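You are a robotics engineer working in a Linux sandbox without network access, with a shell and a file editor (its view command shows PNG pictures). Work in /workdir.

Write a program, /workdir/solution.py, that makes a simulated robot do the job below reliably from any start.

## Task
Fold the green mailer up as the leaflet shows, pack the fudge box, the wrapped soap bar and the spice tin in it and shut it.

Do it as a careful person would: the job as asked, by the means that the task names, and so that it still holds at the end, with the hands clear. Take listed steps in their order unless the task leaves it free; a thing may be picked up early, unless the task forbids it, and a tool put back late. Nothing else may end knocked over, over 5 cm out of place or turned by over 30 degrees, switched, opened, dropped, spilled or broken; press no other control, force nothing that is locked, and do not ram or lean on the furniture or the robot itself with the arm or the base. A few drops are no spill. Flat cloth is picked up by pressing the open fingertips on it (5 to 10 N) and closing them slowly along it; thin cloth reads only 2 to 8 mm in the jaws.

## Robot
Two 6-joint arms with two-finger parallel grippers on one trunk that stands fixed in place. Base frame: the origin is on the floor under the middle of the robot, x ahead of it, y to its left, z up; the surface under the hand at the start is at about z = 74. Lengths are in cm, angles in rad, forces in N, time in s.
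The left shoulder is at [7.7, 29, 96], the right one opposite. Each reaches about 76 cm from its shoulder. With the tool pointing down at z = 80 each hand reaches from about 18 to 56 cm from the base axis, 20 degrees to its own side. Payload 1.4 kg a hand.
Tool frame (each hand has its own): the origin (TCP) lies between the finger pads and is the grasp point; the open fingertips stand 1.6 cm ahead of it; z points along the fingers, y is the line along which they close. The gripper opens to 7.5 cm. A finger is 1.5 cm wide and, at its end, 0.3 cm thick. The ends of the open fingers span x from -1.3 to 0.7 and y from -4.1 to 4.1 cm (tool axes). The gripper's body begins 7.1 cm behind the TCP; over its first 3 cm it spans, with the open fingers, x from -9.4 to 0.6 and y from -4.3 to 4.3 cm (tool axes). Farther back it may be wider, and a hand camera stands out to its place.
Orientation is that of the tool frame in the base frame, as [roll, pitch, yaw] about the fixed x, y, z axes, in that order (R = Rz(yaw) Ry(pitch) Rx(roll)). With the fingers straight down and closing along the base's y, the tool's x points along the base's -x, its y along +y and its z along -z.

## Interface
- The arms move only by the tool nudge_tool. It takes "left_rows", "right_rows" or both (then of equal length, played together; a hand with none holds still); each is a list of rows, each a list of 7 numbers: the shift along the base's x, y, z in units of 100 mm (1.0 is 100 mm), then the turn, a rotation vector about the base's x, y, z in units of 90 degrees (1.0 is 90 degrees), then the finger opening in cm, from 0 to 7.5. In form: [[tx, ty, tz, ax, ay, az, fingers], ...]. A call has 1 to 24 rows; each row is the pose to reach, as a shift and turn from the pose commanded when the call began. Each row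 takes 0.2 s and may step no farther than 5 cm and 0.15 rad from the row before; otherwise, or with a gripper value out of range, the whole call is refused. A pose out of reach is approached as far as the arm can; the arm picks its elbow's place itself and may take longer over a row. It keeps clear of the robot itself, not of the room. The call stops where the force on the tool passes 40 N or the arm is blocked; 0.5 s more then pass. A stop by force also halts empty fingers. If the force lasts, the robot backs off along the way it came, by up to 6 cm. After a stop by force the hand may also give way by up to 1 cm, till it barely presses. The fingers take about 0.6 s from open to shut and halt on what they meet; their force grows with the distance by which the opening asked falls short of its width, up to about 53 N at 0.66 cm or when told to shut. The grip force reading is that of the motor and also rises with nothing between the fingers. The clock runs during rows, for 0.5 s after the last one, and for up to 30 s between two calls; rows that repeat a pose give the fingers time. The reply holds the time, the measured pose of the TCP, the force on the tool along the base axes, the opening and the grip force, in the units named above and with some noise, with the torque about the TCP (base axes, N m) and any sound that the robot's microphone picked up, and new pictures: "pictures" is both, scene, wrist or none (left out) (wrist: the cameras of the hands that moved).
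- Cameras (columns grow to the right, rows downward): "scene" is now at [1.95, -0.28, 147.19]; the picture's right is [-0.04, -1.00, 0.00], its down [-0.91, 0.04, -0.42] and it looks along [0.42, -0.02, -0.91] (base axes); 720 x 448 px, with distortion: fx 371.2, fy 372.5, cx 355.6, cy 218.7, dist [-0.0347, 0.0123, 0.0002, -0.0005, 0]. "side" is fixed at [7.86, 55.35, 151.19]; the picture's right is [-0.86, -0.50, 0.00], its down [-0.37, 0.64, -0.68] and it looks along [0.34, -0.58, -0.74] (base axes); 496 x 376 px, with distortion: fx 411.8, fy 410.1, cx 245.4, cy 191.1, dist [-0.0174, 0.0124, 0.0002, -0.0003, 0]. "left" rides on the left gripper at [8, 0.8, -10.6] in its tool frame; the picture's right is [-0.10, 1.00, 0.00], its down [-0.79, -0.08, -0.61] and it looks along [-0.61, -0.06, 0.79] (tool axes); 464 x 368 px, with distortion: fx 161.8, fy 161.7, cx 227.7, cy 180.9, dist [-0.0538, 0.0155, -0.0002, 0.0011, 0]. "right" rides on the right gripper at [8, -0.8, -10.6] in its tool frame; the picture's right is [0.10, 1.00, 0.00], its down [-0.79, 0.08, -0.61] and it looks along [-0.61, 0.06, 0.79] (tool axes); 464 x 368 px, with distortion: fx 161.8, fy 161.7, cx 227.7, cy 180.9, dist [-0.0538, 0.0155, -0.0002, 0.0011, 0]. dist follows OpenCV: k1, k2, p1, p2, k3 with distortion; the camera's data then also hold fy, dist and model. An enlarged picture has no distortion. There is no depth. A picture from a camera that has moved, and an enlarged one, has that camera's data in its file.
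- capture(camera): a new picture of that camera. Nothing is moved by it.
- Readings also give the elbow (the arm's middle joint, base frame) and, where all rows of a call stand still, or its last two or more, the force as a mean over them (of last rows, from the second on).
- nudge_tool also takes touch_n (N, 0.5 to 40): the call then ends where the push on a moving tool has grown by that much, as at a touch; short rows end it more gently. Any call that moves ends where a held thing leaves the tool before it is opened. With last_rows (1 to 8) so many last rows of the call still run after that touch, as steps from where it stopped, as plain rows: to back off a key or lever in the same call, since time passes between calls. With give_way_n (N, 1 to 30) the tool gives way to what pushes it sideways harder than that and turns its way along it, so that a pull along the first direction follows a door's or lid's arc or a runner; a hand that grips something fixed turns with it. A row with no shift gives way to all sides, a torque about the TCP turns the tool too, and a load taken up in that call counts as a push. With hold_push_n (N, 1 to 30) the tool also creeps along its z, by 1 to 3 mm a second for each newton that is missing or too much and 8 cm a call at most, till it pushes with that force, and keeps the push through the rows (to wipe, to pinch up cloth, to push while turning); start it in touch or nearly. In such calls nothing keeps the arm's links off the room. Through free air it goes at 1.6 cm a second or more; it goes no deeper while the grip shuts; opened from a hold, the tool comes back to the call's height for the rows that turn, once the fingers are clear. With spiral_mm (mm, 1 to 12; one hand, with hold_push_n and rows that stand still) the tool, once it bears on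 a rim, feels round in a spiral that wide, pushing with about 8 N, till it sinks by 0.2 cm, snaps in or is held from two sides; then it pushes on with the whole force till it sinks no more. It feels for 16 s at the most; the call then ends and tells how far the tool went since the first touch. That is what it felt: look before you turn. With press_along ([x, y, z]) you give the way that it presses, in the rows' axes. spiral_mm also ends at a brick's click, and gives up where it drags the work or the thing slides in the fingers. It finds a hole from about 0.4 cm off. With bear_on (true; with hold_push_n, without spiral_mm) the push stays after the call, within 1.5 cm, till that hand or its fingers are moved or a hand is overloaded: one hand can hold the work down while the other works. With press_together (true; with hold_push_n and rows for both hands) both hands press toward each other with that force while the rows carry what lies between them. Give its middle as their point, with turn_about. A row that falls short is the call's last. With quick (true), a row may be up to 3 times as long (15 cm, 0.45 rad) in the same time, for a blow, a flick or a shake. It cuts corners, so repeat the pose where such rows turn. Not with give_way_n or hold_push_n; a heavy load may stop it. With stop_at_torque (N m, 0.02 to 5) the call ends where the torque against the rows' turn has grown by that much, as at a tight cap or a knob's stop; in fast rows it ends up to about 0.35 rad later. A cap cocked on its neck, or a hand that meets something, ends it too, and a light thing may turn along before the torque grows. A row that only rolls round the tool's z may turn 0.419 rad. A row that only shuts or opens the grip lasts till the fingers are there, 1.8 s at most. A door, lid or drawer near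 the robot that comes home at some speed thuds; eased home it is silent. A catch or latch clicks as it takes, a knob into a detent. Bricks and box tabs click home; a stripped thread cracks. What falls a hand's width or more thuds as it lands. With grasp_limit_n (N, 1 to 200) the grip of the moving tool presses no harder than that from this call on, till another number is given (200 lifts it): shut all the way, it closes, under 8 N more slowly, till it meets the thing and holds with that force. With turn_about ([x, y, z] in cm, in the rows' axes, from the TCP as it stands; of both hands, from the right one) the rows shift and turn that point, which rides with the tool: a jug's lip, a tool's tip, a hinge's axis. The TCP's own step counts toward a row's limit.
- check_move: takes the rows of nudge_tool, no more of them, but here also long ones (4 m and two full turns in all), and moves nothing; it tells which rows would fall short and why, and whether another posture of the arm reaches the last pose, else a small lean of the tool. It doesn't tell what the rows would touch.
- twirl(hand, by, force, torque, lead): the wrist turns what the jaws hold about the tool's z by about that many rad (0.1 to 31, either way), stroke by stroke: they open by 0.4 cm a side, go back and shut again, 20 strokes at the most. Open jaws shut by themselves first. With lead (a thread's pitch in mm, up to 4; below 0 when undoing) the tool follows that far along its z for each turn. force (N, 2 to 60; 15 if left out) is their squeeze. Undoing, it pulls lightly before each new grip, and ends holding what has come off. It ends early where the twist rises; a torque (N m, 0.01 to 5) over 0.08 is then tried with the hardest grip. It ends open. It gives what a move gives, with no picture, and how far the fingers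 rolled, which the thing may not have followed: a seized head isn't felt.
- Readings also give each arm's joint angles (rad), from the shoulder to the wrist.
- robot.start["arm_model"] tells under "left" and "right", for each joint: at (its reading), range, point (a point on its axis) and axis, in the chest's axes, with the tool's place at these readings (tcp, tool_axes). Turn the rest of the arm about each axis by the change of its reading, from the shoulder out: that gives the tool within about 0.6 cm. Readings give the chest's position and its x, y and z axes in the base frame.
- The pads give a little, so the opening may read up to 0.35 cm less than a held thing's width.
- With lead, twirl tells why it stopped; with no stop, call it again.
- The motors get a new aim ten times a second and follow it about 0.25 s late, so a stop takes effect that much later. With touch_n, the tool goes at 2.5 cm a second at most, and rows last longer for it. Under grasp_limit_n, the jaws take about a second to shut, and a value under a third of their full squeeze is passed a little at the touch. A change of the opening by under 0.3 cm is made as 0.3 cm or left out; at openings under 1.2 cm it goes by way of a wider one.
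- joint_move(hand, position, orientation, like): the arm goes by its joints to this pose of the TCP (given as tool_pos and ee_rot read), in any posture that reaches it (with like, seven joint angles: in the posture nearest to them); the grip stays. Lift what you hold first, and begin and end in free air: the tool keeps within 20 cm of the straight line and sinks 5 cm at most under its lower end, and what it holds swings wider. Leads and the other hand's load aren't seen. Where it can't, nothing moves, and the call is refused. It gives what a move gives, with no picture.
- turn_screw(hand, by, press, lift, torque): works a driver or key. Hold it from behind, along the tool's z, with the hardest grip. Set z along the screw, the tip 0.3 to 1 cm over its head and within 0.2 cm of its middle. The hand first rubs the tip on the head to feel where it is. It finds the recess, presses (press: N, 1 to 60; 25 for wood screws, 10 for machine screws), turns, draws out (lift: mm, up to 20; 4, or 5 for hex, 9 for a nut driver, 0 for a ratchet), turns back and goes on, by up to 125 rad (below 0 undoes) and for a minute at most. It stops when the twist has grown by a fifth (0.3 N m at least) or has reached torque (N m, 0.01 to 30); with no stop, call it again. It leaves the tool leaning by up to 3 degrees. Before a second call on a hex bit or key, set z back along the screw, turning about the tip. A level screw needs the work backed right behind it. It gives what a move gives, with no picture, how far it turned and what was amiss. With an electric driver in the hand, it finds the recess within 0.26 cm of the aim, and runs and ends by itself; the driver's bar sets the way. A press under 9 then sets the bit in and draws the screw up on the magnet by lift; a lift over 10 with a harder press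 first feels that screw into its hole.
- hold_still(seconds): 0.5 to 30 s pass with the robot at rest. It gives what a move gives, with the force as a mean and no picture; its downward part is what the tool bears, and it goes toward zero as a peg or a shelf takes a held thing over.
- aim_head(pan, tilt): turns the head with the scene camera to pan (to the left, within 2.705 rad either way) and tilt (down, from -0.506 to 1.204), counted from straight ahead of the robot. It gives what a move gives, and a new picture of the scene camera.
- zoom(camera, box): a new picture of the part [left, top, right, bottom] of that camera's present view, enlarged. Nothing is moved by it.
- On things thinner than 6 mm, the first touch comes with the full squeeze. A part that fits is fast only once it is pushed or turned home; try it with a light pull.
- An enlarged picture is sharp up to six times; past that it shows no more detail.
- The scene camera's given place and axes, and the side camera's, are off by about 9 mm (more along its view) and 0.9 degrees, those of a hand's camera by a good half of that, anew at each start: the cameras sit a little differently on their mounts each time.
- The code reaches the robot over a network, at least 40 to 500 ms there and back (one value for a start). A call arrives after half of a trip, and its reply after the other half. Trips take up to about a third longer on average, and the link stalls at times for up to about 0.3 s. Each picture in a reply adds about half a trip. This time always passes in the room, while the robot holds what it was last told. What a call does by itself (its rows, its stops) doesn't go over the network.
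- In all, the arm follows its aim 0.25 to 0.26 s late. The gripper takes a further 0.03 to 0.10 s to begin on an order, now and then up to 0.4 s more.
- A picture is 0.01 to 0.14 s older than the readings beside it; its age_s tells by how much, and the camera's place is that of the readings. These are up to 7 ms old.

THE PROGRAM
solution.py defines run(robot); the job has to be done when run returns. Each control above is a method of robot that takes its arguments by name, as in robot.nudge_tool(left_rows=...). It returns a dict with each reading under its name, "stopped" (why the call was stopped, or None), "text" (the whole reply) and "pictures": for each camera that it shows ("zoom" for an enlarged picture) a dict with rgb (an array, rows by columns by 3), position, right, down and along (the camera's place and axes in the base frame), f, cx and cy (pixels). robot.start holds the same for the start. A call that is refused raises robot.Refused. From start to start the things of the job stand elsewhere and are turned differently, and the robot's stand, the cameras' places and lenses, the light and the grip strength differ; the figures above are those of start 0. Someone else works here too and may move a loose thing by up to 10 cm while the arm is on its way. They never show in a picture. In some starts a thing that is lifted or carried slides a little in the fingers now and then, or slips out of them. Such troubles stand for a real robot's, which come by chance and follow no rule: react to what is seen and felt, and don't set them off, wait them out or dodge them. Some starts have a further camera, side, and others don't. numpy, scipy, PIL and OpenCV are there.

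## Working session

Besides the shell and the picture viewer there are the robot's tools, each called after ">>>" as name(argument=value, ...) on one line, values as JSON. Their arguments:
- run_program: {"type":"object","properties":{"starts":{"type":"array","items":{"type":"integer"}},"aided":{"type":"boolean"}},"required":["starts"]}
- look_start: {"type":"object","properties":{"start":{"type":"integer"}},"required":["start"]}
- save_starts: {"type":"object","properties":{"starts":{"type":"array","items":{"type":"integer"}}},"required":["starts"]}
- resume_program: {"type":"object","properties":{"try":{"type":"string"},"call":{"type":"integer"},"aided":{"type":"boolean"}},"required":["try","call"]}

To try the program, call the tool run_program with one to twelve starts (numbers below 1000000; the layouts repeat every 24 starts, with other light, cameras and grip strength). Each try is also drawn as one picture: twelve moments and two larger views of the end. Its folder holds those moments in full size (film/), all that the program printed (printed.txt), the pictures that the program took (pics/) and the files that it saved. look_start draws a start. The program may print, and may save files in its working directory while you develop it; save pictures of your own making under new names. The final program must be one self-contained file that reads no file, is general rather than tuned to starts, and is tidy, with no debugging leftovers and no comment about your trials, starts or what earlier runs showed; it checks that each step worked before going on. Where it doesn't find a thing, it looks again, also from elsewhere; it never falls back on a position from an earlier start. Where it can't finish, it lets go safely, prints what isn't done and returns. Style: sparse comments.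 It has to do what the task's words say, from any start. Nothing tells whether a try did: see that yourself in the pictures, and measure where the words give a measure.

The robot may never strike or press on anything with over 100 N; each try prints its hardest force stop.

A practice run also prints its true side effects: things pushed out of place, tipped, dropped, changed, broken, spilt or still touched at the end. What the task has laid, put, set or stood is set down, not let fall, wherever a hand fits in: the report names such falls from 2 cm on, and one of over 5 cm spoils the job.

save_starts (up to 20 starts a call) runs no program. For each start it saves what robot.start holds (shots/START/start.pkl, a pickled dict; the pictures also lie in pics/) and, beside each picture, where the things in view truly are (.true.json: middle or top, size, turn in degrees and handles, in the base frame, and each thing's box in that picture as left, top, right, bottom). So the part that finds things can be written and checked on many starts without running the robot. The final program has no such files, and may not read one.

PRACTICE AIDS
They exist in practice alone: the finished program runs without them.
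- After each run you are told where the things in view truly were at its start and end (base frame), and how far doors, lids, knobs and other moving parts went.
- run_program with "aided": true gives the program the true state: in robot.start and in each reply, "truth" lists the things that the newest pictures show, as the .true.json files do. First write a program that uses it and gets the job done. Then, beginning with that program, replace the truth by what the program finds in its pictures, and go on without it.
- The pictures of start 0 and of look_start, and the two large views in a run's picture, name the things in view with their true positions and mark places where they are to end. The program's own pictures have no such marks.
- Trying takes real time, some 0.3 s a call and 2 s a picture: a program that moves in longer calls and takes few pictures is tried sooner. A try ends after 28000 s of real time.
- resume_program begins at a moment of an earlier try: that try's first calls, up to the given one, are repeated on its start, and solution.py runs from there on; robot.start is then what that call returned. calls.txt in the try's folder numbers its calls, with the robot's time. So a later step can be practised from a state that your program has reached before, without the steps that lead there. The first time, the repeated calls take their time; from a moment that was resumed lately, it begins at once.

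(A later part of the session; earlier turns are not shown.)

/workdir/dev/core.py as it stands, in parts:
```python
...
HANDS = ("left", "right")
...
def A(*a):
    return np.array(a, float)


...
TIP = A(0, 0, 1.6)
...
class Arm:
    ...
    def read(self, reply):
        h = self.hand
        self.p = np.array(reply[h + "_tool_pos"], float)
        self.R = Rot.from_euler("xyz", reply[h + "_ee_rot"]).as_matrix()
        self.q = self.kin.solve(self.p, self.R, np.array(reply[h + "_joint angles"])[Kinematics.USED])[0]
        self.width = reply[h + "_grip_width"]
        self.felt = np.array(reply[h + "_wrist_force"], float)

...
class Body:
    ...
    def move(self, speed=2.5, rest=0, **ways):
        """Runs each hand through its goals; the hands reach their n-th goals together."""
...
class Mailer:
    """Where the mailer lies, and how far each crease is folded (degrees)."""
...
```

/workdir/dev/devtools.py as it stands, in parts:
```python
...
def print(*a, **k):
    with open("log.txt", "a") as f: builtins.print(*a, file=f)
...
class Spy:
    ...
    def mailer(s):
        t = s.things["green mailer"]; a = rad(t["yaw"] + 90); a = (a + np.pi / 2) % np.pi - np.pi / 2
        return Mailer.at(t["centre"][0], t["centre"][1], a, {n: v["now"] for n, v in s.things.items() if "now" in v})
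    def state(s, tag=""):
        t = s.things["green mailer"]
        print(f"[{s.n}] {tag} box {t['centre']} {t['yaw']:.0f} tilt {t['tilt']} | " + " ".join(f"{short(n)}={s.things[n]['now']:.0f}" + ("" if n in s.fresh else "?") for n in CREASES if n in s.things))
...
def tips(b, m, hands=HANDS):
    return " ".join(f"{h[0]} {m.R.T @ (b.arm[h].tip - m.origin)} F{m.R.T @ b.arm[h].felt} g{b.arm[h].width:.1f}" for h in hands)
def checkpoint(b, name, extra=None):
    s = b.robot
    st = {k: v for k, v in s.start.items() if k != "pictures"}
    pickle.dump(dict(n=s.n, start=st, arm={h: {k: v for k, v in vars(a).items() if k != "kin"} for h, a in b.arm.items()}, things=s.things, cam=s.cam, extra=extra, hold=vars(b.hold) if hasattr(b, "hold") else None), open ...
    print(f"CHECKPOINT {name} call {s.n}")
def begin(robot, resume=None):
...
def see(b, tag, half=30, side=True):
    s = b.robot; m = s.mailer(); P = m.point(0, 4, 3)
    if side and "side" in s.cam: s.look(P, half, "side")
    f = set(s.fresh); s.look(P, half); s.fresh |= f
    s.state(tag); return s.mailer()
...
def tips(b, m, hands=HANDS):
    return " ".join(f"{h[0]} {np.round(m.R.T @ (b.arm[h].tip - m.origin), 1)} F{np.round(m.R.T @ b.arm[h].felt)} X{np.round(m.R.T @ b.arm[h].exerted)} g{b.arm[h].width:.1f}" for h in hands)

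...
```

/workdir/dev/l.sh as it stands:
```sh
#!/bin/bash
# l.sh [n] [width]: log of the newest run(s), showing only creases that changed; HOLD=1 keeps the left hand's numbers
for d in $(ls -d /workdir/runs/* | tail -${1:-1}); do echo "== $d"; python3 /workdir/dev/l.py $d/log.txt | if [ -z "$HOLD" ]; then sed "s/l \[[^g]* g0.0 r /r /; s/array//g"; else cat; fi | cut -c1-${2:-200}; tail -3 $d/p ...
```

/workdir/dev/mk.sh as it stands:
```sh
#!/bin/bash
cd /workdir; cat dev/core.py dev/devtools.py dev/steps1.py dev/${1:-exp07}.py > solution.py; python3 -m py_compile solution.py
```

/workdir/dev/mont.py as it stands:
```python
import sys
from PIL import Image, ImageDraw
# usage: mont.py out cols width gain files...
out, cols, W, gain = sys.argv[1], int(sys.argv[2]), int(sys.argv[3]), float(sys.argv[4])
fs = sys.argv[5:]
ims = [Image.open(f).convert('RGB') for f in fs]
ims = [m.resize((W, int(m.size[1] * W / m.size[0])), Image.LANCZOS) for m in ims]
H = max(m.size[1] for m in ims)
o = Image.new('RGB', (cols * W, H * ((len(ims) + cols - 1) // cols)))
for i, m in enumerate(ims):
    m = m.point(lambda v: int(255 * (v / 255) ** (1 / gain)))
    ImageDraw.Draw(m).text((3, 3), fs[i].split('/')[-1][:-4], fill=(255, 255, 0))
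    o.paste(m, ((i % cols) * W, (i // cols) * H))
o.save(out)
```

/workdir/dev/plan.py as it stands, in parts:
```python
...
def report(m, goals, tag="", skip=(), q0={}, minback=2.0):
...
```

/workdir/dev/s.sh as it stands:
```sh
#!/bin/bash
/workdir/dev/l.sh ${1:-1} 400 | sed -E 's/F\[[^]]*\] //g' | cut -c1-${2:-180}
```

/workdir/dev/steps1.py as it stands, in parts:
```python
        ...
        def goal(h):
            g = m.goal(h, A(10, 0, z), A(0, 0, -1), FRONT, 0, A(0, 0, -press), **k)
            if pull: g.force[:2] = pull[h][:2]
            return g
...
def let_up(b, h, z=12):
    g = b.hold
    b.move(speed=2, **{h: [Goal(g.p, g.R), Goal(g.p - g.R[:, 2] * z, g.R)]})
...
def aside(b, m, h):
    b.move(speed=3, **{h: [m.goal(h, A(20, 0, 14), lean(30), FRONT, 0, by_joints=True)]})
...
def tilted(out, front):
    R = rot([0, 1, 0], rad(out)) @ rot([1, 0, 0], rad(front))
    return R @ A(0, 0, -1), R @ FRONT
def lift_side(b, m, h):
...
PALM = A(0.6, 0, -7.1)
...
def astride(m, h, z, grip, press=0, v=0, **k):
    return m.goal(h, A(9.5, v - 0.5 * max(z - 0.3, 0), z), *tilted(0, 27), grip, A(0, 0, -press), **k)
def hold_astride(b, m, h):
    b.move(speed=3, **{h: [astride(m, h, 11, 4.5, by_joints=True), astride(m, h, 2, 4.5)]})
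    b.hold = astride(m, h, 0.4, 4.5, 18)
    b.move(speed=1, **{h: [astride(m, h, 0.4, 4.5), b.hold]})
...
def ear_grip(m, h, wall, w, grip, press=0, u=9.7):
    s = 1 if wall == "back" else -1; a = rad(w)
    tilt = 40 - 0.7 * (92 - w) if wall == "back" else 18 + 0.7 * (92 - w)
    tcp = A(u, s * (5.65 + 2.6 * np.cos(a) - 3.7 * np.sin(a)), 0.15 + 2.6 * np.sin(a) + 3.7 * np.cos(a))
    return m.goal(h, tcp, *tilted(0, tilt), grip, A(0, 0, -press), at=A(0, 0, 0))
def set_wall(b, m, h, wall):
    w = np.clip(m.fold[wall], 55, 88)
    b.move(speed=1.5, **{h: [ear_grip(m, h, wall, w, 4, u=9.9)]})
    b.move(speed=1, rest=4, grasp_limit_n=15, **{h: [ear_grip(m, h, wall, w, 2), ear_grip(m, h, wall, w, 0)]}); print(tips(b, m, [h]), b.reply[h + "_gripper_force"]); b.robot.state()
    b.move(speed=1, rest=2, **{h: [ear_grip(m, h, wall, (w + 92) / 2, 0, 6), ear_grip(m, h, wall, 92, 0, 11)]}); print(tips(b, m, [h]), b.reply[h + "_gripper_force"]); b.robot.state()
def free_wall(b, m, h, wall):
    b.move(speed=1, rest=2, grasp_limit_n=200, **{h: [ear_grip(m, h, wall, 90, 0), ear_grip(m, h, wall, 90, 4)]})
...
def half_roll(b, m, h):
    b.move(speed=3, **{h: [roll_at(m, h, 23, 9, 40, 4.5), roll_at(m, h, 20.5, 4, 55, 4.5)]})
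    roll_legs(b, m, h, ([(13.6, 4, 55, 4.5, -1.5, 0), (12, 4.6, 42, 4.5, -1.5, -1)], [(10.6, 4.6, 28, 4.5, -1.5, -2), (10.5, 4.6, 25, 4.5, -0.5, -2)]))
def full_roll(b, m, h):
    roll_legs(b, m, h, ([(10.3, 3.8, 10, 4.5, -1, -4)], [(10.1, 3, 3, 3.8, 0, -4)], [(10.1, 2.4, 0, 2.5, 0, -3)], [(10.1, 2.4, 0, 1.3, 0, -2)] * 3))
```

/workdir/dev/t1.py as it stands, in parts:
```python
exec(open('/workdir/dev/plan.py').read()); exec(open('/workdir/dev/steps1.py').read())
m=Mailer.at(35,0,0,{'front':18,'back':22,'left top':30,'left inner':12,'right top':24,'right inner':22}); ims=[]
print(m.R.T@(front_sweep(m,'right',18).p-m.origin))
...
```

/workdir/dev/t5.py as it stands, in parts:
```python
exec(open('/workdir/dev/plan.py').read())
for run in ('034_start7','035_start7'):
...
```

>>> resume_program(try="054_start7", call=130, aided=true)

```text
start 7: the program crashed; ended at 366 s after 42 calls; force stops 1, the hardest at 40 N; side effects: gift box right back ear is still touched; gift box left inner is still touched; gift box front is still touched; picture: runs/056_start7/film.png
truly, at the start (base frame, cm): green mailer middle [36.7, -3.3, 74.1], turned -53.0 degrees; fudge box middle [35.0, -34.4, 75.0], turned -104.0 degrees; green mailer inside top [37.0, -3.1, 74.3], turned -53.0 degrees; wrapped soap bar middle [49.4, -33.0, 75.0], turned -94.0 degrees; spice tin middle [44.8, 30.7, 75.0], turned -104.0 degrees; green mailer right front ear middle [37.0, -18.1, 74.1], turned to -0.0 degrees (shut 90.0, open 0.0); green mailer front wall middle [29.7, -8.5, 74.1], turned to 0.0 degrees (shut 90.0, open 0.0); green mailer right outer wall middle [44.4, -13.7, 74.1], turned to -0.0 degrees (shut 90.0, open 0.0); green mailer right wall top middle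 [46.4, -16.4, 74.1], turned to 0.0 degrees (shut 90.0, open 0.0); green mailer left outer wall middle [28.9, 7.0, 74.1], turned to -0.0 degrees (shut 90.0, open 0.0); green mailer left wall top middle [26.9, 9.7, 74.1], turned to 0.0 degrees (shut 90.0, open 0.0); green mailer right inner wall middle [48.4, -19.1, 74.1], turned to 0.0 degrees (shut 90.0, open 0.0); green mailer left front ear middle [22.6, 1.2, 74.1], turned to -0.0 degrees (shut 90.0, open 0.0); green mailer left inner wall middle [24.9, 12.4, 74.1], turned to 0.0 degrees (shut 90.0, open 0.0); green mailer left back ear middle [36.3, 11.4, 74.1], turned to 0.0 degrees (shut 90.0, open 0.0); green mailer back wall middle [43.6, 1.9, 74.1], turned to -0.0 degrees (shut 90.0, open 0.0)
truly, at the end (base frame, cm): green mailer middle [38.6, -0.4, 74.2], turned -95.0 degrees; fudge box middle [35.0, -34.4, 75.0], turned -104.0 degrees; green mailer inside top [39.0, -0.4, 74.4], turned -95.0 degrees; wrapped soap bar middle [49.4, -33.0, 75.0], turned -94.0 degrees; spice tin middle [44.8, 30.7, 75.0], turned -104.0 degrees; green mailer left outer wall middle [39.3, 9.4, 77.3], turned to 90.3 degrees (shut 90.0, open 0.0); green mailer right back ear middle [41.2, -10.4, 77.4], turned to 84.6 degrees (shut 90.0, open 0.0); green mailer left inner wall middle [39.3, 8.6, 77.7], turned to 119.8 degrees (shut 90.0, open 0.0); green mailer left front ear middle [35.9, 9.4, 77.3], turned to 89.8 degrees (shut 90.0, open 0.0); green mailer left wall top middle [39.3, 9.1, 80.5], turned to 55.3 degrees (shut 90.0, open 0.0); green mailer left back ear middle [42.7, 8.8, 77.4], turned to 89.8 degrees (shut 90.0, open 0.0); green mailer right outer wall middle [37.5, -13.2, 74.2], turned to -0.0 degrees (shut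 90.0, open 0.0); green mailer right front ear middle [34.3, -9.6, 77.3], turned to 89.7 degrees (shut 90.0, open 0.0); green mailer right wall top middle [37.3, -16.6, 74.2], turned to 0.7 degrees (shut 90.0, open 0.0); green mailer right inner wall middle [37.0, -19.2, 76.2], turned to 39.4 degrees (shut 90.0, open 0.0); green mailer right lid wing middle [44.0, -11.8, 85.9], turned to 10.4 degrees (shut 90.0, open 0.0)
truly, parts that move: green mailer right front ear turns from 90 (shut) to 0 (open) degrees: -0 at the start, -0 to 90.4 on the way, 89.7 at the end; green mailer front wall turns from 90 (shut) to 0 (open) degrees: 0 at the start, 0 to 92.2 on the way, 91.6 at the end; green mailer right outer wall turns from 90 (shut) to 0 (open) degrees: -0 at the start, -2.5 to -0 on the way, -0 at the end; green mailer right wall top turns from 90 (shut) to 0 (open) degrees: 0 at the start, 0 to 0.8 on the way, 0.7 at the end; green mailer left outer wall turns from 90 (shut) to 0 (open) degrees: -0 at the start, -0 to 99.6 on the way, 90.3 at the end; green mailer left wall top turns from 90 (shut) to 0 (open) degrees: 0 at the start, -2.8 to 60.3 on the way, 55.3 at the end; green mailer right inner wall turns from 90 (shut) to 0 (open) degrees: 0 at the start, 0 to 39.5 on the way, 39.4 at the end; green mailer left front ear turns from 90 (shut) to 0 (open) degrees: -0 at the start, -0 to 123.8 on the way, 89.8 at the end
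Traceback (most recent call last):
  File "solution.py", line 813, in run
    full_roll(b, m, "left"); checkpoint(b, "pinched"); seat(b, m, "left"); checkpoint(b, "left")
                                                       ~~~~^^^^^^^^^^^^^^
  File "solution.py", line 742, in seat
    b.move(speed=1, rest=4, **{h: [at(3.2, 1.4, 49, grip, fz)]}); show()
    ~~~~~~^^^^^^^^^^^^^^^^^^^^^^^^^^^^^^^^^^^^^^^^^^^^^^^^^^^^^^
  File "solution.py", line 195, in move
    return self.send({h: r + r[-1:] * rest for h, r in rows.items()}, **options)
           ~~~~~~~~~^^^^^^^^^^^^^^^^^^^^^^^^^^^^^^^^^^^^^^^^^^^^^^^^^^^^^^^^^^^^
  File "solution.py", line 421, in _strict
    see(b, "ABORT"); raise RuntimeError("stopped")
                     ^^^^^^^^^^^^^^^^^^^^^^^^^^^^^
RuntimeError: stopped
```

```bash
cd /workdir; dev/s.sh
```

```text
== /workdir/runs/056_start7
[132] up box [36.9, -0.8, 74.4] -87 tilt 0 | front=70 back=58 LI=37 RO=-2 RI=40 RFE=90 RBE=85 RW=10
[136] astride box [36.9, -0.8, 74.1] -87 tilt 0 | RO=0
l [-18.7 -0.4 2 ] X[2 1 -1] g0.2 r [9.5 -0.5 0.1] X[0 0 -17] g4.4 [138] | LT=3 LI=43 LFE=90 LBE=76
l [-9.3 -0.2 10.4] X[2 2 -4] g0.2 r [9.5 -0.5 0.1] X[0 0 -17] g4.4 [139] box [37.1, -0.8, 74.1] -88 tilt 0 | LO=91 LT=-3 LI=3 LFE=92 LBE=91
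l [-16.2 -0.3 13.1] X[0 1 -1] g4.6 r [9.4 -0.5 0.1] X[0 0 -17] g4.4 [140] | LO=43 LT=1 LI=28 LFE=90
l [-9.7 0.3 6.7] X[1 1 -2] g4.6 [142] | LO=90 LT=5 LI=39
l [-8.2 0.1 5.8] X[1 1 -4] g4.6 [143] | LO=100 LT=13 LI=68 LFE=124 LBE=108
[145] half | LFE=122
CHECKPOINT half call 145 
r [9.8 -2.1 2.5] X[-0 -0 1] g0.2 24.7 [148] box [37.1, -0.8, 74.2] -88 tilt 0 | LI=72 LFE=120
r [9.8 -1.5 1 ] X[-0 -0 -10] g0.2 24.1 [149] box [37.1, -0.8, 74.1] -88 tilt 0 | front=92 LO=91 LT=15 LI=84 LFE=100 LBE=92
[151] front set | LFE=98
r [9.6 4.1 2.8] X[0 0 -1] g0.2 18.6 [153] box [37.1, -0.8, 74.2] -88 tilt 0 | front=90 LFE=94 RBE=90
r [9.7 3 1.6] X[-0 1 -12] g0.2 18.6 [154] box [37.1, -0.9, 74.1] -88 tilt 0 | front=88 back=84 LFE=90 LBE=90
[156] back set | 
CHECKPOINT set call 156 
l [-7.7 -0.1 4 ] X[-0 0 -3] g4.6 [157] | LI=112
l [-8.1 -0.2 2.7] X[-1 0 -2] g3.8 [158] | LT=13 LI=133
l [-8.4 -0.2 2.6] X[-0 2 -5] g2.4 [159] box [37.2, -0.8, 74.1] -88 tilt 0 | LT=23
 >>[160] stopped in row 3 (left hand): the held thing left the tool; the commanded pose is now the measured one 
l [-9.3 0.2 2.5] X[-0 0 -3] g1.1 [161] box [37.3, -0.8, 74.2] -89 tilt 0 | LT=52 LI=123
CHECKPOINT pinched call 161 
palm [-9.8 -4.4 7.7] l [-9.7 2.4 2.2] X[0 4 -3] g1.4 r [9.7 3.2 1.7] X[-0 0 -12] g0.2 6.2 [163] box [38.4, -0.2, 74.2] -95 tilt 0 | RBE=84
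 >>[164] stopped in row 2 (left hand): the held thing left the tool; the commanded pose is now the measured one 
palm [-9.8 -4.4 7.5] l [-9.7 2.4 2.1] X[0 3 -2] g1.0 r [9.7 3.4 1.8] X[-0 -0 -12] g0.2 5.8 [165] box [38.5, -0.3, 74.2] -95 tilt 0 | LT=58 LI=121
palm [-9.8 -4.3 7.1] l [-9.7 2.7 1.9] X[2 8 -15] g1.1 r [9.7 3.4 1.8] X[-1 -0 -12] g0.2 7.2 [166] | LT=60 RO=-2
palm [-9.8 -4.3 7 ] l [-9.7 2.7 1.7] X[1 6 -20] g1.1 r [9.7 3.4 1.8] X[-1 -0 -12] g0.2 7.4 [167] | LI=119
palm [-9.8 -4.4 6.6] l [-9.8 2.5 1.3] X[1 5 -25] g1.1 r [9.7 3.4 1.8] X[-1 -0 -12] g0.2 7.1 [168] box [38.5, -0.4, 74.2] -95 tilt 0 | 
palm [-9.8 -4.4 6.6] l [-9.7 2.5 1.4] X[1 5 -25] g1.0 r [9.8 3.4 1.8] X[-1 -0 -12] g0.2 33.3 [169] box [38.6, -0.4, 74.2] -95 tilt 0 | 
 >>[170] stopped in row 1 (left hand): the force on the tool passed its limit at 40 N (the readings are from after the stop); the commanded pose is now the measured one [172] ABORT

    see(b, "ABORT"); raise RuntimeError("stopped")
                     ^^^^^^^^^^^^^^^^^^^^^^^^^^^^^
RuntimeError: stopped
```

```bash
cd /workdir; cat >> dev/steps1.py <<'EOF'
def roll_at(m, h, u, z, out, grip, fu=0, fz=0):
    return m.goal(h, A(u, np.interp(out, [28, 55], [3.1, 1.5]), z), *tilted(out, np.interp(out, [0, 28, 55], [49, 42, 30])), grip, A(fu, 0, fz), at=A(0, -grip / 2, 1.6))
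def seat(b, m, h):
    def at(z, grip, fz=0): return m.goal(h, A(9.55, 3.1, z), *tilted(0, 49), grip, A(0, 0, fz))
    def show():
        a = b.arm[h]; print("palm", np.round(m.R.T @ (a.p + a.R @ PALM - m.origin), 1), tips(b, m, [h]), b.reply[h + "_gripper_force"]); b.robot.state()
    b.arm[h].contact = PALM
    for fz, grip in ((-6, 1.2), (-13, 1.2), (-20, 1.2), (-25, 1.2), (-20, 0.6), (-20, 1.2)):
        b.move(speed=1, rest=4, **{h: [at(1.4, grip, fz)]}); show()
        if "click" in b.reply["text"]: break
    see(b, "seated", 18)
    b.move(speed=1, **{h: [at(1.6, 1.2)]}); b.arm[h].contact = TIP
EOF
sed -i 's/ear_grip(m, h, wall, 92, 0, 11)/ear_grip(m, h, wall, 92, 0, 11 if wall == "front" else 16)/' dev/steps1.py
cat > dev/t3.py <<'EOF'
exec(open('/workdir/dev/plan.py').read()); exec(open('/workdir/dev/steps1.py').read())
F={'front':86,'back':86,'right inner':40,'left outer':90,'left top':10,'left inner':70}|{f'{h} {w} ear':88 for h in HANDS for w in ('front','back')}
m=Mailer.at(37,0,0,F)
for p in ((23, 9, 40, 4.5),(20.5, 4, 55, 4.5),(13.6, 4, 55, 4.5, -1.5, 0), (12, 4.6, 42, 4.5, -1.5, -1),(10.6, 4.6, 28, 4.5, -1.5, -2),(10.3, 3.8, 10, 4.5, -1, -4),(10.1, 2.4, 0, 2.5, 0, -3)):
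    report(m,{'left':roll_at(m,'left',*p),'right':ear_grip(m,'right','back',88,0)},str(p[:3]),skip=('left outer','left inner','left top','right back ear','right front ear'))
EOF
python3 dev/t3.py
cat > dev/exp07.py <<'EOF'

def run(robot):
    b, s, _ = begin(robot, ("054_start7", "ears"))
    m = s.mailer()
    aside(b, m, "left"); let_up(b, "right"); s.state("up"); hold_astride(b, m, "right"); m = see(b, "astride", 20, side=False)
    lift_side(b, m, "left"); checkpoint(b, "lifted"); half_roll(b, m, "left"); m = see(b, "half", 18); checkpoint(b, "half")
    b.move(speed=1, right=[astride(m, "right", 0.5, 4.5), astride(m, "right", 2, 4.5)])
    set_wall(b, m, "right", "front"); free_wall(b, m, "right", "front"); m = see(b, "front set", 18, side=False)
    set_wall(b, m, "right", "back"); m = see(b, "back set", 18); checkpoint(b, "set")
    full_roll(b, m, "left"); checkpoint(b, "pinched"); seat(b, m, "left"); checkpoint(b, "left")
EOF
dev/mk.sh
```

```text
(23, 9, 40) | l ik0.0 j2:0.49 tab11.5 x22..42 left wing:8.1,lid:12.7 | r ik0.0 j2:0.81 tab4.7 x23..43 lid:0.8,right wing:0.8 | hands 23.8
(20.5, 4, 55) | l ik0.0 j2:0.50 tab5.4 x22..43 left wing:7.4,left front ear:10.1 | r ik0.0 j2:0.81 tab4.7 x23..43 lid:0.8,right wing:0.8 | hands 22.4
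(13.6, 4, 55) | l ik0.0 j2:0.46 tab5.4 x22..43 left wing:3.5,left front ear:4.5 | r ik0.0 j2:0.81 tab4.7 x23..43 lid:0.8,right wing:0.8 | hands 15.5
(12, 4.6, 42) | l ik0.0 j2:0.46 tab6.9 x22..42 left wing:2.7,left back ear:3.4 | r ik0.0 j2:0.81 tab4.7 x23..43 lid:0.8,right wing:0.8 | hands 13.3
(10.6, 4.6, 28) | l ik0.0 j2:0.52 tab6.7 x23..42 left back ear:1.6,left front ear:2.4 | r ik0.0 j2:0.81 tab4.7 x23..43 lid:0.8,right wing:0.8 | hands 11.6
(10.3, 3.8, 10) | l ik0.0 j2:0.63 tab4.7 x22..41 left back ear:0.7,left front ear:1.4 | r ik0.0 j2:0.81 tab4.7 x23..43 lid:0.8,right wing:0.8 | hands 8.8
(10.1, 2.4, 0) | l ik0.0 j2:0.67 tab2.4 x21..41 left front ear:0.3,left back ear:0.3 | r ik0.0 j2:0.81 tab4.7 x23..43 lid:0.8,right wing:0.8 | hands 8.6
```

>>> resume_program(try="054_start7", call=130, aided=true)

```text
start 7: the program ran to its end; ended at 366 s after 41 calls; force stops 0; side effects: gift box right back ear is still touched; gift box left side is still touched; gift box left inner is still touched; gift box right dust is still touched; gift box left roll is still touched; picture: runs/057_start7/film.png
truly, at the start (base frame, cm): green mailer middle [36.7, -3.3, 74.1], turned -53.0 degrees; fudge box middle [35.0, -34.4, 75.0], turned -104.0 degrees; green mailer inside top [37.0, -3.1, 74.3], turned -53.0 degrees; wrapped soap bar middle [49.4, -33.0, 75.0], turned -94.0 degrees; spice tin middle [44.8, 30.7, 75.0], turned -104.0 degrees; green mailer right front ear middle [37.0, -18.1, 74.1], turned to -0.0 degrees (shut 90.0, open 0.0); green mailer front wall middle [29.7, -8.5, 74.1], turned to 0.0 degrees (shut 90.0, open 0.0); green mailer right outer wall middle [44.4, -13.7, 74.1], turned to -0.0 degrees (shut 90.0,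 open 0.0); green mailer right wall top middle [46.4, -16.4, 74.1], turned to 0.0 degrees (shut 90.0, open 0.0); green mailer left outer wall middle [28.9, 7.0, 74.1], turned to -0.0 degrees (shut 90.0, open 0.0); green mailer left wall top middle [26.9, 9.7, 74.1], turned to 0.0 degrees (shut 90.0, open 0.0); green mailer right inner wall middle [48.4, -19.1, 74.1], turned to 0.0 degrees (shut 90.0, open 0.0); green mailer left front ear middle [22.6, 1.2, 74.1], turned to -0.0 degrees (shut 90.0, open 0.0); green mailer left inner wall middle [24.9, 12.4, 74.1], turned to 0.0 degrees (shut 90.0, open 0.0); green mailer left back ear middle [36.3, 11.4, 74.1], turned to 0.0 degrees (shut 90.0, open 0.0); green mailer back wall middle [43.6, 1.9, 74.1], turned to -0.0 degrees (shut 90.0, open 0.0)
truly, at the end (base frame, cm): green mailer middle [37.2, -0.7, 74.2], turned -90.0 degrees; fudge box middle [35.0, -34.4, 75.0], turned -104.0 degrees; green mailer inside top [37.6, -0.7, 74.3], turned -90.0 degrees; wrapped soap bar middle [49.4, -33.0, 75.0], turned -94.0 degrees; spice tin middle [44.8, 30.7, 75.0], turned -104.0 degrees; green mailer left outer wall middle [37.2, 9.1, 77.2], turned to 89.8 degrees (shut 90.0, open 0.0); green mailer left inner wall middle [37.2, 8.3, 77.5], turned to 108.2 degrees (shut 90.0, open 0.0); green mailer right back ear middle [40.4, -10.3, 77.0], turned to 88.5 degrees (shut 90.0, open 0.0); green mailer left back ear middle [40.3, 8.8, 77.0], turned to 89.5 degrees (shut 90.0, open 0.0); green mailer left wall top middle [37.2, 8.8, 80.4], turned to 68.8 degrees (shut 90.0, open 0.0); green mailer left front ear middle [33.9, 8.8, 77.2], turned to 89.5 degrees (shut 90.0, open 0.0); green mailer right outer wall middle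 [37.3, -13.6, 74.2], turned to -0.3 degrees (shut 90.0, open 0.0); green mailer right front ear middle [34.0, -10.3, 77.2], turned to 89.7 degrees (shut 90.0, open 0.0); green mailer right wall top middle [37.4, -17.0, 74.2], turned to 0.7 degrees (shut 90.0, open 0.0); green mailer right inner wall middle [37.4, -19.6, 76.1], turned to 39.4 degrees (shut 90.0, open 0.0); green mailer right lid wing middle [42.7, -11.6, 85.8], turned to 6.3 degrees (shut 90.0, open 0.0)
truly, parts that move: green mailer right front ear turns from 90 (shut) to 0 (open) degrees: -0 at the start, -0 to 91.6 on the way, 89.7 at the end; green mailer front wall turns from 90 (shut) to 0 (open) degrees: 0 at the start, 0 to 92.4 on the way, 91.7 at the end; green mailer right outer wall turns from 90 (shut) to 0 (open) degrees: -0 at the start, -2.5 to -0 on the way, -0.3 at the end; green mailer right wall top turns from 90 (shut) to 0 (open) degrees: 0 at the start, 0 to 0.8 on the way, 0.7 at the end; green mailer left outer wall turns from 90 (shut) to 0 (open) degrees: -0 at the start, -0 to 96.3 on the way, 89.8 at the end; green mailer left wall top turns from 90 (shut) to 0 (open) degrees: 0 at the start, -2.9 to 70.8 on the way, 68.8 at the end; green mailer right inner wall turns from 90 (shut) to 0 (open) degrees: 0 at the start, 0 to 39.5 on the way, 39.4 at the end; green mailer left front ear turns from 90 (shut) to 0 (open) degrees: -0 at the start, -0 to 109.4 on the way, 89.5 at the end
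```

```bash
cd /workdir; dev/s.sh | tail -n +7
```

```text
CHECKPOINT lifted call 140 
l [-9.7 1.5 6.3] X[1 2 -3] g4.6 [142] | LO=92 LT=6 LI=43 LFE=96 LBE=94
l [-7.7 3.1 6.1] X[-0 1 -3] g4.6 [143] | LO=96 LT=12 LI=72 LFE=109 LBE=102
[145] half | LI=76 LFE=104 LBE=99
CHECKPOINT half call 145 
r [9.7 -2.1 2.6] X[-0 -1 1] g0.2 24.2 [148] box [37.1, -0.8, 74.2] -87 tilt 0 | LO=94 LI=79 LFE=101 LBE=97
r [9.7 -1.4 0.9] X[0 -0 -9] g0.2 24.3 [149] box [37.0, -0.8, 74.1] -88 tilt 0 | front=92 LO=90 LI=86 LFE=96 LBE=91 RFE=92
[151] front set | LFE=93 RFE=90
r [9.6 4.1 2.8] X[0 0 -0] g0.2 19.0 [153] box [37.1, -0.8, 74.2] -88 tilt 0 | RBE=90
r [9.9 2.3 1 ] X[-0 1 -16] g0.2 15.3 [154] box [37.0, -0.8, 74.1] -88 tilt 0 | front=87 back=91 lid=-2 LI=88 LFE=90
[156] back set | 
CHECKPOINT set call 156 
l [-7.7 2.5 3.7] X[-0 -0 -2] g4.6 [157] | LI=119
l [-8.2 2.2 2.3] X[-1 0 -2] g3.8 [158] | LT=10 LI=141
 >>[159] stopped in row 1 (left hand): the held thing left the tool; the commanded pose is now the measured one 
l [-8.4 2.5 2.2] X[-1 3 -5] g2.4 [160] box [37.1, -0.8, 74.2] -89 tilt 0 | LT=27 LI=134 RW=6
 >>[161] stopped in row 3 (left hand): the held thing left the tool; the commanded pose is now the measured one 
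l [-9.1 2.7 2.1] X[-1 0 -1] g1.1 [162] box [37.2, -0.7, 74.2] -89 tilt 0 | LT=52 LI=123
CHECKPOINT pinched call 162 
palm [-9.3 -4.2 7 ] l [-9.1 2.7 1.8] X[0 5 -12] g1.1 1.2 [163] | LT=60 LI=118
palm [-9.3 -4.3 6.9] l [-9.1 2.7 1.6] X[0 4 -17] g1.1 0.5 [164] box [37.2, -0.7, 74.2] -90 tilt 0 | LT=70 LI=109
palm [-9.4 -4.4 6.6] l [-9.2 2.5 1.3] X[-0 4 -23] g1.1 0.3 [165] | 
palm [-9.6 -4.6 6.3] l [-9.4 2.2 0.9] X[-0 3 -27] g1.1 1.4 [166] | 
palm [-9.5 -4.4 6.7] l [-9.2 2.5 1.4] X[0 4 -23] g0.9 38.2 [167] | 
palm [-9.4 -4.4 6.7] l [-9.1 2.5 1.4] X[-0 4 -23] g1.2 0.1 [168] | 
[170] seated | 
CHECKPOINT left call 171 
```

```bash
cd /workdir; cut -c1-230 runs/051_start7/log.txt | head -30; grep -A1 -E "^\[?.*\[(16[0-9])\]" runs/057_start7/log.txt | grep box | cut -c1-200; python3 dev/mont.py pics/m.png 2 700 1.9 $(ls runs/057_start7/pics/*_zoom.png | tail -2)
```

```text
palm [ 9.7 -4.3  7.4] l [-5.6 -0.9  0.3] F[-2. -2. 24.] X[ -0.   2. -20.] g0.0 r [9.6 2.5 1.9] F[-1.  0.  1.] X[0. 1. 0.] g1.5 0.5
[141]  box [36.4, -0.8, 74.1] -88 tilt 0 | front=85 back=84 lid=-1 flap=-1? LO=0 LT=1? LI=37? LFE=-13 LBE=-14 LW=1? RO=90 RT=70 RI=105 RFE=90 RBE=90 RW=16
palm [ 9.7 -4.1  7.5] l [-5.6 -0.9  0.3] F[-0. -1. 24.] X[ -0.   2. -20.] g0.0 r [9.6 2.8 2.2] F[ 1. -0.  1.] X[ 0.  1. -0.] g1.1 2.7
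[142]  box [36.4, -0.8, 74.1] -88 tilt 0 | front=85 back=84 lid=-1 flap=-1? LO=0 LT=1? LI=37? LFE=-13 LBE=-14 LW=1? RO=90 RT=69 RI=109 RFE=90 RBE=90 RW=16
  >>[143] heard: click, click
palm [ 9.7 -4.   6.7] l [-5.6 -0.9  0.2] F[-1. -1. 24.] X[ -0.   2. -20.] g0.0 r [9.8 3.  1.5] F[ 0. -4. 11.] X[-1.  3. -9.] g1.0 0.6
[143]  box [36.4, -0.8, 74.1] -88 tilt 0 | front=88 back=88 lid=-1 flap=-1? LO=0 LT=1? LI=37? LFE=-13 LBE=-14 LW=1? RO=90 RT=81 RI=99 RFE=90 RBE=90 RW=16
palm [ 9.8 -4.   6.6] l [-5.6 -0.9  0.2] F[-1. -2. 23.] X[ -0.   2. -20.] g0.0 r [9.9 3.  1.4] F[-0. -3. 17.] X[ -1.   2. -15.] g1.0 0.6
[144]  box [36.4, -0.8, 74.1] -88 tilt 0 | front=88 back=88 lid=-1 flap=-1? LO=0 LT=1? LI=37? LFE=-13 LBE=-14 LW=1? RO=90 RT=83 RI=97 RFE=90 RBE=90 RW=16
palm [10.  -4.2  6.4] l [-5.5 -0.9  0.2] F[-1. -2. 26.] X[ -0.   2. -20.] g0.0 r [10.1  2.8  1.1] F[-1. -2. 22.] X[ -1.   1. -21.] g1.0 0.0
[145]  box [36.4, -0.8, 74.1] -88 tilt 0 | front=88 back=88 lid=-1 flap=-1? LO=0 LT=1? LI=37? LFE=-13 LBE=-14 LW=1? RO=90 RT=92 RI=89 RFE=90 RBE=90 RW=16
palm [10.  -4.1  6.4] l [-5.6 -0.9  0.2] F[-1. -2. 26.] X[ -0.   2. -20.] g0.0 r [10.1  2.8  1.2] F[ 1. -2. 24.] X[ -1.   1. -21.] g0.9 34.7
[146]  box [36.4, -0.8, 74.1] -88 tilt 0 | front=88 back=88 lid=-1 flap=-1? LO=0 LT=1? LI=37? LFE=-13 LBE=-14 LW=1? RO=90 RT=92 RI=88 RFE=90 RBE=90 RW=16
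palm [ 9.9 -4.1  6.4] l [-5.5 -0.9  0.2] F[-2. -2. 25.] X[ -0.   2. -20.] g0.0 r [10.   2.9  1.1] F[-1. -1. 21.] X[ -1.   1. -21.] g1.2 0.1
[147]  box [36.4, -0.8, 74.1] -88 tilt 0 | front=88 back=88 lid=-1 flap=-1? LO=0 LT=1? LI=37? LFE=-13 LBE=-14 LW=1? RO=90 RT=92 RI=87 RFE=90 RBE=90 RW=16
[149] seated box [36.4, -0.8, 74.1] -88 tilt 0 | front=88 back=88 lid=-1 flap=-1? LO=0 LT=1? LI=37? LFE=-13 LBE=-14 LW=1? RO=90 RT=92 RI=87 RFE=90 RBE=90 RW=16
[154] side box [36.4, -0.8, 74.1] -88 tilt 0 | front=88 back=88 lid=-1 flap=-1? LO=0 LT=1 LI=37? LFE=-13 LBE=-14 LW=1? RO=90 RT=92 RI=88 RFE=90 RBE=90? RW=16
CHECKPOINT side call 154
[160]  box [37.1, -0.8, 74.2] -89 tilt 0 | front=87 back=91 lid=-2 flap=-1? LO=90 LT=27 LI=134 LFE=90 LBE=90 LW=1? RO=-0 RT=1 RI=39 RFE=90 RBE=89 RW=6
[162]  box [37.2, -0.7, 74.2] -89 tilt 0 | front=88 back=91 lid=-2 flap=-1? LO=90 LT=52 LI=123 LFE=90 LBE=90 LW=1? RO=-0 RT=1 RI=39 RFE=90 RBE=89 RW=6
[163]  box [37.2, -0.7, 74.2] -89 tilt 0 | front=87 back=91 lid=-2 flap=-1? LO=90 LT=60 LI=118 LFE=90 LBE=90 LW=1? RO=-0 RT=1 RI=39 RFE=90 RBE=89 RW=6
[164]  box [37.2, -0.7, 74.2] -90 tilt 0 | front=87 back=91 lid=-2 flap=-1? LO=90 LT=70 LI=109 LFE=90 LBE=90 LW=1? RO=-0 RT=1 RI=39 RFE=90 RBE=89 RW=6
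[165]  box [37.2, -0.7, 74.2] -90 tilt 0 | front=87 back=91 lid=-2 flap=-1? LO=90 LT=70 LI=108 LFE=90 LBE=90 LW=1? RO=-0 RT=1 RI=39 RFE=90 RBE=89 RW=6
[166]  box [37.2, -0.7, 74.2] -90 tilt 0 | front=87 back=91 lid=-2 flap=-1? LO=90 LT=70 LI=108 LFE=90 LBE=90 LW=1? RO=-0 RT=1 RI=39 RFE=90 RBE=89 RW=6
[167]  box [37.2, -0.7, 74.2] -90 tilt 0 | front=87 back=91 lid=-2 flap=-1? LO=90 LT=71 LI=109 LFE=90 LBE=90 LW=1? RO=-0 RT=1 RI=39 RFE=90 RBE=89 RW=6
[168]  box [37.2, -0.7, 74.2] -90 tilt 0 | front=87 back=91 lid=-2 flap=-1? LO=90 LT=70 LI=108 LFE=90 LBE=90 LW=1? RO=-0 RT=1 RI=39 RFE=90 RBE=89 RW=6
[170] seated box [37.2, -0.7, 74.2] -90 tilt 0 | front=87 back=91 lid=-2 flap=-1? LO=90 LT=70 LI=108 LFE=90 LBE=90 LW=1? RO=-0 RT=1 RI=39 RFE=90 RBE=89 RW=6
```

View /workdir/pics/m.png

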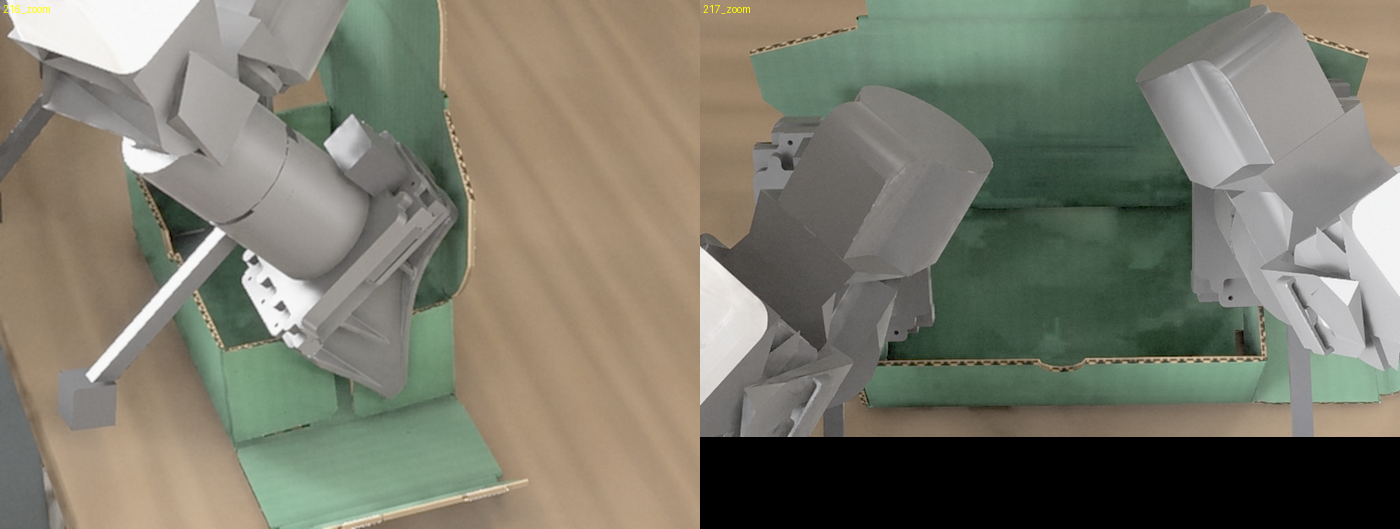

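```bash
cd /workdir; cat > dev/exp07.py <<'EOF'

def run(robot):
    b, s, _ = begin(robot, ("057_start7", "pinched"))
    m = s.mailer()
    free_wall(b, m, "right", "back"); s.state("freed")
    seat(b, m, "left"); checkpoint(b, "left")
EOF
dev/mk.sh
```

```text
(no output)
```

>>> resume_program(try="057_start7", call=162, aided=true)

```text
start 7: the program ran to its end; ended at 367 s after 9 calls; force stops 0; side effects: gift box back is still touched; gift box right back ear is still touched; gift box left side is still touched; gift box left inner is still touched; gift box left roll is still touched; picture: runs/058_start7/film.png
truly, at the start (base frame, cm): green mailer middle [36.7, -3.3, 74.1], turned -53.0 degrees; fudge box middle [35.0, -34.4, 75.0], turned -104.0 degrees; green mailer inside top [37.0, -3.1, 74.3], turned -53.0 degrees; wrapped soap bar middle [49.4, -33.0, 75.0], turned -94.0 degrees; spice tin middle [44.8, 30.7, 75.0], turned -104.0 degrees; green mailer right front ear middle [37.0, -18.1, 74.1], turned to -0.0 degrees (shut 90.0, open 0.0); green mailer front wall middle [29.7, -8.5, 74.1], turned to 0.0 degrees (shut 90.0, open 0.0); green mailer right outer wall middle [44.4, -13.7, 74.1], turned to -0.0 degrees (shut 90.0, open 0.0); green mailer right wall top middle [46.4, -16.4, 74.1], turned to 0.0 degrees (shut 90.0, open 0.0); green mailer left outer wall middle [28.9, 7.0, 74.1], turned to -0.0 degrees (shut 90.0, open 0.0); green mailer left wall top middle [26.9, 9.7, 74.1], turned to 0.0 degrees (shut 90.0, open 0.0); green mailer right inner wall middle [48.4, -19.1, 74.1], turned to 0.0 degrees (shut 90.0, open 0.0); green mailer left front ear middle [22.6, 1.2, 74.1], turned to -0.0 degrees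 (shut 90.0, open 0.0); green mailer left inner wall middle [24.9, 12.4, 74.1], turned to 0.0 degrees (shut 90.0, open 0.0); green mailer left back ear middle [36.3, 11.4, 74.1], turned to 0.0 degrees (shut 90.0, open 0.0); green mailer back wall middle [43.6, 1.9, 74.1], turned to -0.0 degrees (shut 90.0, open 0.0)
truly, at the end (base frame, cm): green mailer middle [39.3, -0.1, 74.6], turned -83.0 degrees; fudge box middle [35.0, -34.4, 75.0], turned -104.0 degrees; green mailer inside top [39.7, 0.0, 74.7], turned -83.0 degrees; wrapped soap bar middle [49.4, -33.0, 75.0], turned -94.0 degrees; spice tin middle [44.8, 30.7, 75.0], turned -104.0 degrees; green mailer left outer wall middle [38.0, 9.8, 77.2], turned to 89.6 degrees (shut 90.0, open 0.0); green mailer left inner wall middle [38.1, 9.2, 77.3], turned to 96.0 degrees (shut 90.0, open 0.0); green mailer left back ear middle [41.5, 9.9, 77.3], turned to 89.5 degrees (shut 90.0, open 0.0); green mailer right back ear middle [43.9, -9.0, 78.1], turned to 89.6 degrees (shut 90.0, open 0.0); green mailer left wall top middle [38.1, 9.6, 80.3], turned to 84.4 degrees (shut 90.0, open 0.0); green mailer left front ear middle [34.9, 9.1, 77.2], turned to 89.5 degrees (shut 90.0, open 0.0); green mailer right lid wing middle [46.9, -9.6, 86.6], turned to 10.1 degrees (shut 90.0, open 0.0); green mailer right front ear middle [37.3, -9.8, 77.9], turned to 89.8 degrees (shut 90.0, open 0.0); green mailer back wall middle [45.1, 0.8, 77.6], turned to 85.1 degrees (shut 90.0, open 0.0); green mailer right outer wall middle [40.9, -12.9, 74.7], turned to -6.3 degrees (shut 90.0, open 0.0); green mailer lid middle [45.9, 1.2, 86.1], turned to -1.1 degrees (shut 90.0, open 0.0)
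truly, parts that move: green mailer right front ear turns from 90 (shut) to 0 (open) degrees: -0 at the start, -0 to 91.6 on the way, 89.8 at the end; green mailer front wall turns from 90 (shut) to 0 (open) degrees: 0 at the start, 0 to 92.4 on the way, 91.7 at the end; green mailer right outer wall turns from 90 (shut) to 0 (open) degrees: -0 at the start, -7 to -0 on the way, -6.3 at the end; green mailer right wall top turns from 90 (shut) to 0 (open) degrees: 0 at the start, 0 to 0.8 on the way, 0.7 at the end; green mailer left outer wall turns from 90 (shut) to 0 (open) degrees: -0 at the start, -0 to 96.3 on the way, 89.6 at the end; green mailer left wall top turns from 90 (shut) to 0 (open) degrees: 0 at the start, -2.9 to 84.4 on the way, 84.4 at the end; green mailer right inner wall turns from 90 (shut) to 0 (open) degrees: 0 at the start, 0 to 39.5 on the way, 39.4 at the end; green mailer left front ear turns from 90 (shut) to 0 (open) degrees: -0 at the start, -0 to 109.4 on the way, 89.5 at the end
```

```bash
cd /workdir; dev/s.sh
```

```text
== /workdir/runs/058_start7
[163] freed box [39.4, 0.0, 75.0] -80 tilt 3 | front=88 back=91 lid=-4 LO=90 LT=56 LI=122 LFE=90 LBE=90 RO=-7 RFE=90 RBE=85 RW=10
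 >>[164] stopped in row 5 (left hand): the held thing left the tool; the commanded pose is now the measured one 
palm [-9.7 -3.9 7 ] l [-9.8 3.2 1.8] X[1 3 -10] g1.2 6.4 [165] box [39.2, -0.1, 74.5] -82 tilt 2 | back=82 lid=-1 LT=65 LI=115 RBE=94
palm [-9.7 -3.9 6.9] l [-9.8 3.1 1.7] X[1 3 -17] g1.2 6.6 [166] box [39.2, -0.1, 74.5] -83 tilt 2 | LT=68 LI=112
palm [-9.9 -4 6.6] l [-9.9 3 1.4] X[1 1 -21] g1.2 5.9 [167] | LT=73 LI=107
 >>[168] heard: click, click 
palm [-9.9 -4.2 6.2] l [-10 2.8 1 ] X[0 -1 -24] g1.1 5.3 [168] box [39.2, -0.1, 74.4] -83 tilt 2 | LT=80 LI=100
[170] seated | LT=82 LI=98
CHECKPOINT left call 171 
```

```bash
cd /workdir
cat >> dev/steps1.py <<'EOF'
def seat(b, m, h):
    def at(z, grip, fz=0): return m.goal(h, A(9.55, 3.1, z), *tilted(0, 49), grip, A(0, 0, fz))
    def show():
        a = b.arm[h]; print("palm", np.round(m.R.T @ (a.p + a.R @ PALM - m.origin), 1), tips(b, m, [h]), b.reply[h + "_gripper_force"]); b.robot.state()
    b.arm[h].contact = PALM
    for z, fz, grip in ((2.2, 0, 0.6), (2.2, 0, 1.2), (1.6, -12, 1.2), (1.6, -22, 1.2), (1.6, -20, 0.6), (1.8, -3, 0.6), (1.8, -3, 1.2), (1.6, -22, 1.2), (1.6, -20, 0.6), (1.8, -3, 0.6), (1.8, -3, 1.2), (1.6, -22, 1.2)):
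        b.move(speed=1, rest=4, **{h: [at(z, grip, fz)]}); show()
        if "click" in b.reply["text"]: break
    see(b, "seated", 18)
    b.move(speed=1, **{h: [at(1.6, 1.2)]}); b.arm[h].contact = TIP
EOF
cat > dev/exp07.py <<'EOF'

def run(robot):
    b, s, _ = begin(robot, ("057_start7", "half"))
    m = s.mailer()
    full_roll(b, m, "left"); seat(b, m, "left"); checkpoint(b, "left")
EOF
dev/mk.sh
```

```text
(no output)
```

>>> resume_program(try="057_start7", call=145, aided=true)

```text
start 7: the program crashed; ended at 336 s after 10 calls; force stops 1, the hardest at 41 N; side effects: gift box is still touched; gift box left side is still touched; gift box left inner is still touched; picture: runs/059_start7/film.png
truly, at the start (base frame, cm): green mailer middle [36.7, -3.3, 74.1], turned -53.0 degrees; fudge box middle [35.0, -34.4, 75.0], turned -104.0 degrees; green mailer inside top [37.0, -3.1, 74.3], turned -53.0 degrees; wrapped soap bar middle [49.4, -33.0, 75.0], turned -94.0 degrees; spice tin middle [44.8, 30.7, 75.0], turned -104.0 degrees; green mailer right front ear middle [37.0, -18.1, 74.1], turned to -0.0 degrees (shut 90.0, open 0.0); green mailer front wall middle [29.7, -8.5, 74.1], turned to 0.0 degrees (shut 90.0, open 0.0); green mailer right outer wall middle [44.4, -13.7, 74.1], turned to -0.0 degrees (shut 90.0, open 0.0); green mailer right wall top middle [46.4, -16.4, 74.1], turned to 0.0 degrees (shut 90.0, open 0.0); green mailer left outer wall middle [28.9, 7.0, 74.1], turned to -0.0 degrees (shut 90.0, open 0.0); green mailer left wall top middle [26.9, 9.7, 74.1], turned to 0.0 degrees (shut 90.0, open 0.0); green mailer right inner wall middle [48.4, -19.1, 74.1], turned to 0.0 degrees (shut 90.0, open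 0.0); green mailer left front ear middle [22.6, 1.2, 74.1], turned to -0.0 degrees (shut 90.0, open 0.0); green mailer left inner wall middle [24.9, 12.4, 74.1], turned to 0.0 degrees (shut 90.0, open 0.0); green mailer left back ear middle [36.3, 11.4, 74.1], turned to 0.0 degrees (shut 90.0, open 0.0); green mailer back wall middle [43.6, 1.9, 74.1], turned to -0.0 degrees (shut 90.0, open 0.0)
truly, at the end (base frame, cm): green mailer middle [38.2, -1.1, 74.2], turned -91.0 degrees; fudge box middle [35.0, -34.4, 75.0], turned -104.0 degrees; green mailer inside top [38.6, -1.1, 74.3], turned -91.0 degrees; wrapped soap bar middle [49.4, -33.0, 75.0], turned -94.0 degrees; spice tin middle [44.8, 30.7, 75.0], turned -104.0 degrees; green mailer left wall top middle [38.4, 8.6, 80.6], turned to 15.7 degrees (shut 90.0, open 0.0); green mailer left inner wall middle [38.4, 6.3, 78.9], turned to 116.8 degrees (shut 90.0, open 0.0); green mailer right front ear middle [33.7, -10.5, 77.7], turned to 89.6 degrees (shut 90.0, open 0.0); green mailer left outer wall middle [38.4, 8.8, 77.2], turned to 90.3 degrees (shut 90.0, open 0.0); green mailer left back ear middle [43.2, 8.3, 77.9], turned to 90.4 degrees (shut 90.0, open 0.0); green mailer right outer wall middle [37.9, -14.0, 74.1], turned to 0.0 degrees (shut 90.0, open 0.0); green mailer right back ear middle [42.8, -10.9, 77.9], turned to 84.9 degrees (shut 90.0, open 0.0); green mailer left front ear middle [34.2, 8.5, 77.7], turned to 90.6 degrees (shut 90.0, open 0.0); green mailer right wall top middle [37.8, -17.3, 74.2], turned to 0.7 degrees (shut 90.0, open 0.0); green mailer right inner wall middle [37.8, -20.0, 76.1], turned to 39.3 degrees (shut 90.0, open 0.0); green mailer left lid wing middle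 [49.6, 9.6, 84.4], turned to 1.0 degrees (shut 90.0, open 0.0)
truly, parts that move: green mailer right front ear turns from 90 (shut) to 0 (open) degrees: -0 at the start, -0 to 89.7 on the way, 89.6 at the end; green mailer front wall turns from 90 (shut) to 0 (open) degrees: 0 at the start, 0 to 69.7 on the way, 69.6 at the end; green mailer right outer wall turns from 90 (shut) to 0 (open) degrees: -0 at the start, -2.5 to -0 on the way, 0 at the end; green mailer right wall top turns from 90 (shut) to 0 (open) degrees: 0 at the start, 0 to 0.8 on the way, 0.7 at the end; green mailer left outer wall turns from 90 (shut) to 0 (open) degrees: -0 at the start, -0 to 97.2 on the way, 90.3 at the end; green mailer left wall top turns from 90 (shut) to 0 (open) degrees: 0 at the start, -2.9 to 15.8 on the way, 15.7 at the end; green mailer right inner wall turns from 90 (shut) to 0 (open) degrees: 0 at the start, 0 to 39.5 on the way, 39.3 at the end; green mailer left front ear turns from 90 (shut) to 0 (open) degrees: -0 at the start, -0 to 114.5 on the way, 90.6 at the end
Traceback (most recent call last):
  File "solution.py", line 830, in run
    full_roll(b, m, "left"); seat(b, m, "left"); checkpoint(b, "left")
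                             ~~~~^^^^^^^^^^^^^^
  File "solution.py", line 822, in seat
    b.move(speed=1, rest=4, **{h: [at(z, grip, fz)]}); show()
    ~~~~~~^^^^^^^^^^^^^^^^^^^^^^^^^^^^^^^^^^^^^^^^^^^
  File "solution.py", line 195, in move
    return self.send({h: r + r[-1:] * rest for h, r in rows.items()}, **options)
           ~~~~~~~~~^^^^^^^^^^^^^^^^^^^^^^^^^^^^^^^^^^^^^^^^^^^^^^^^^^^^^^^^^^^^
  File "solution.py", line 421, in _strict
    see(b, "ABORT"); raise RuntimeError("stopped")
                     ^^^^^^^^^^^^^^^^^^^^^^^^^^^^^
RuntimeError: stopped
```

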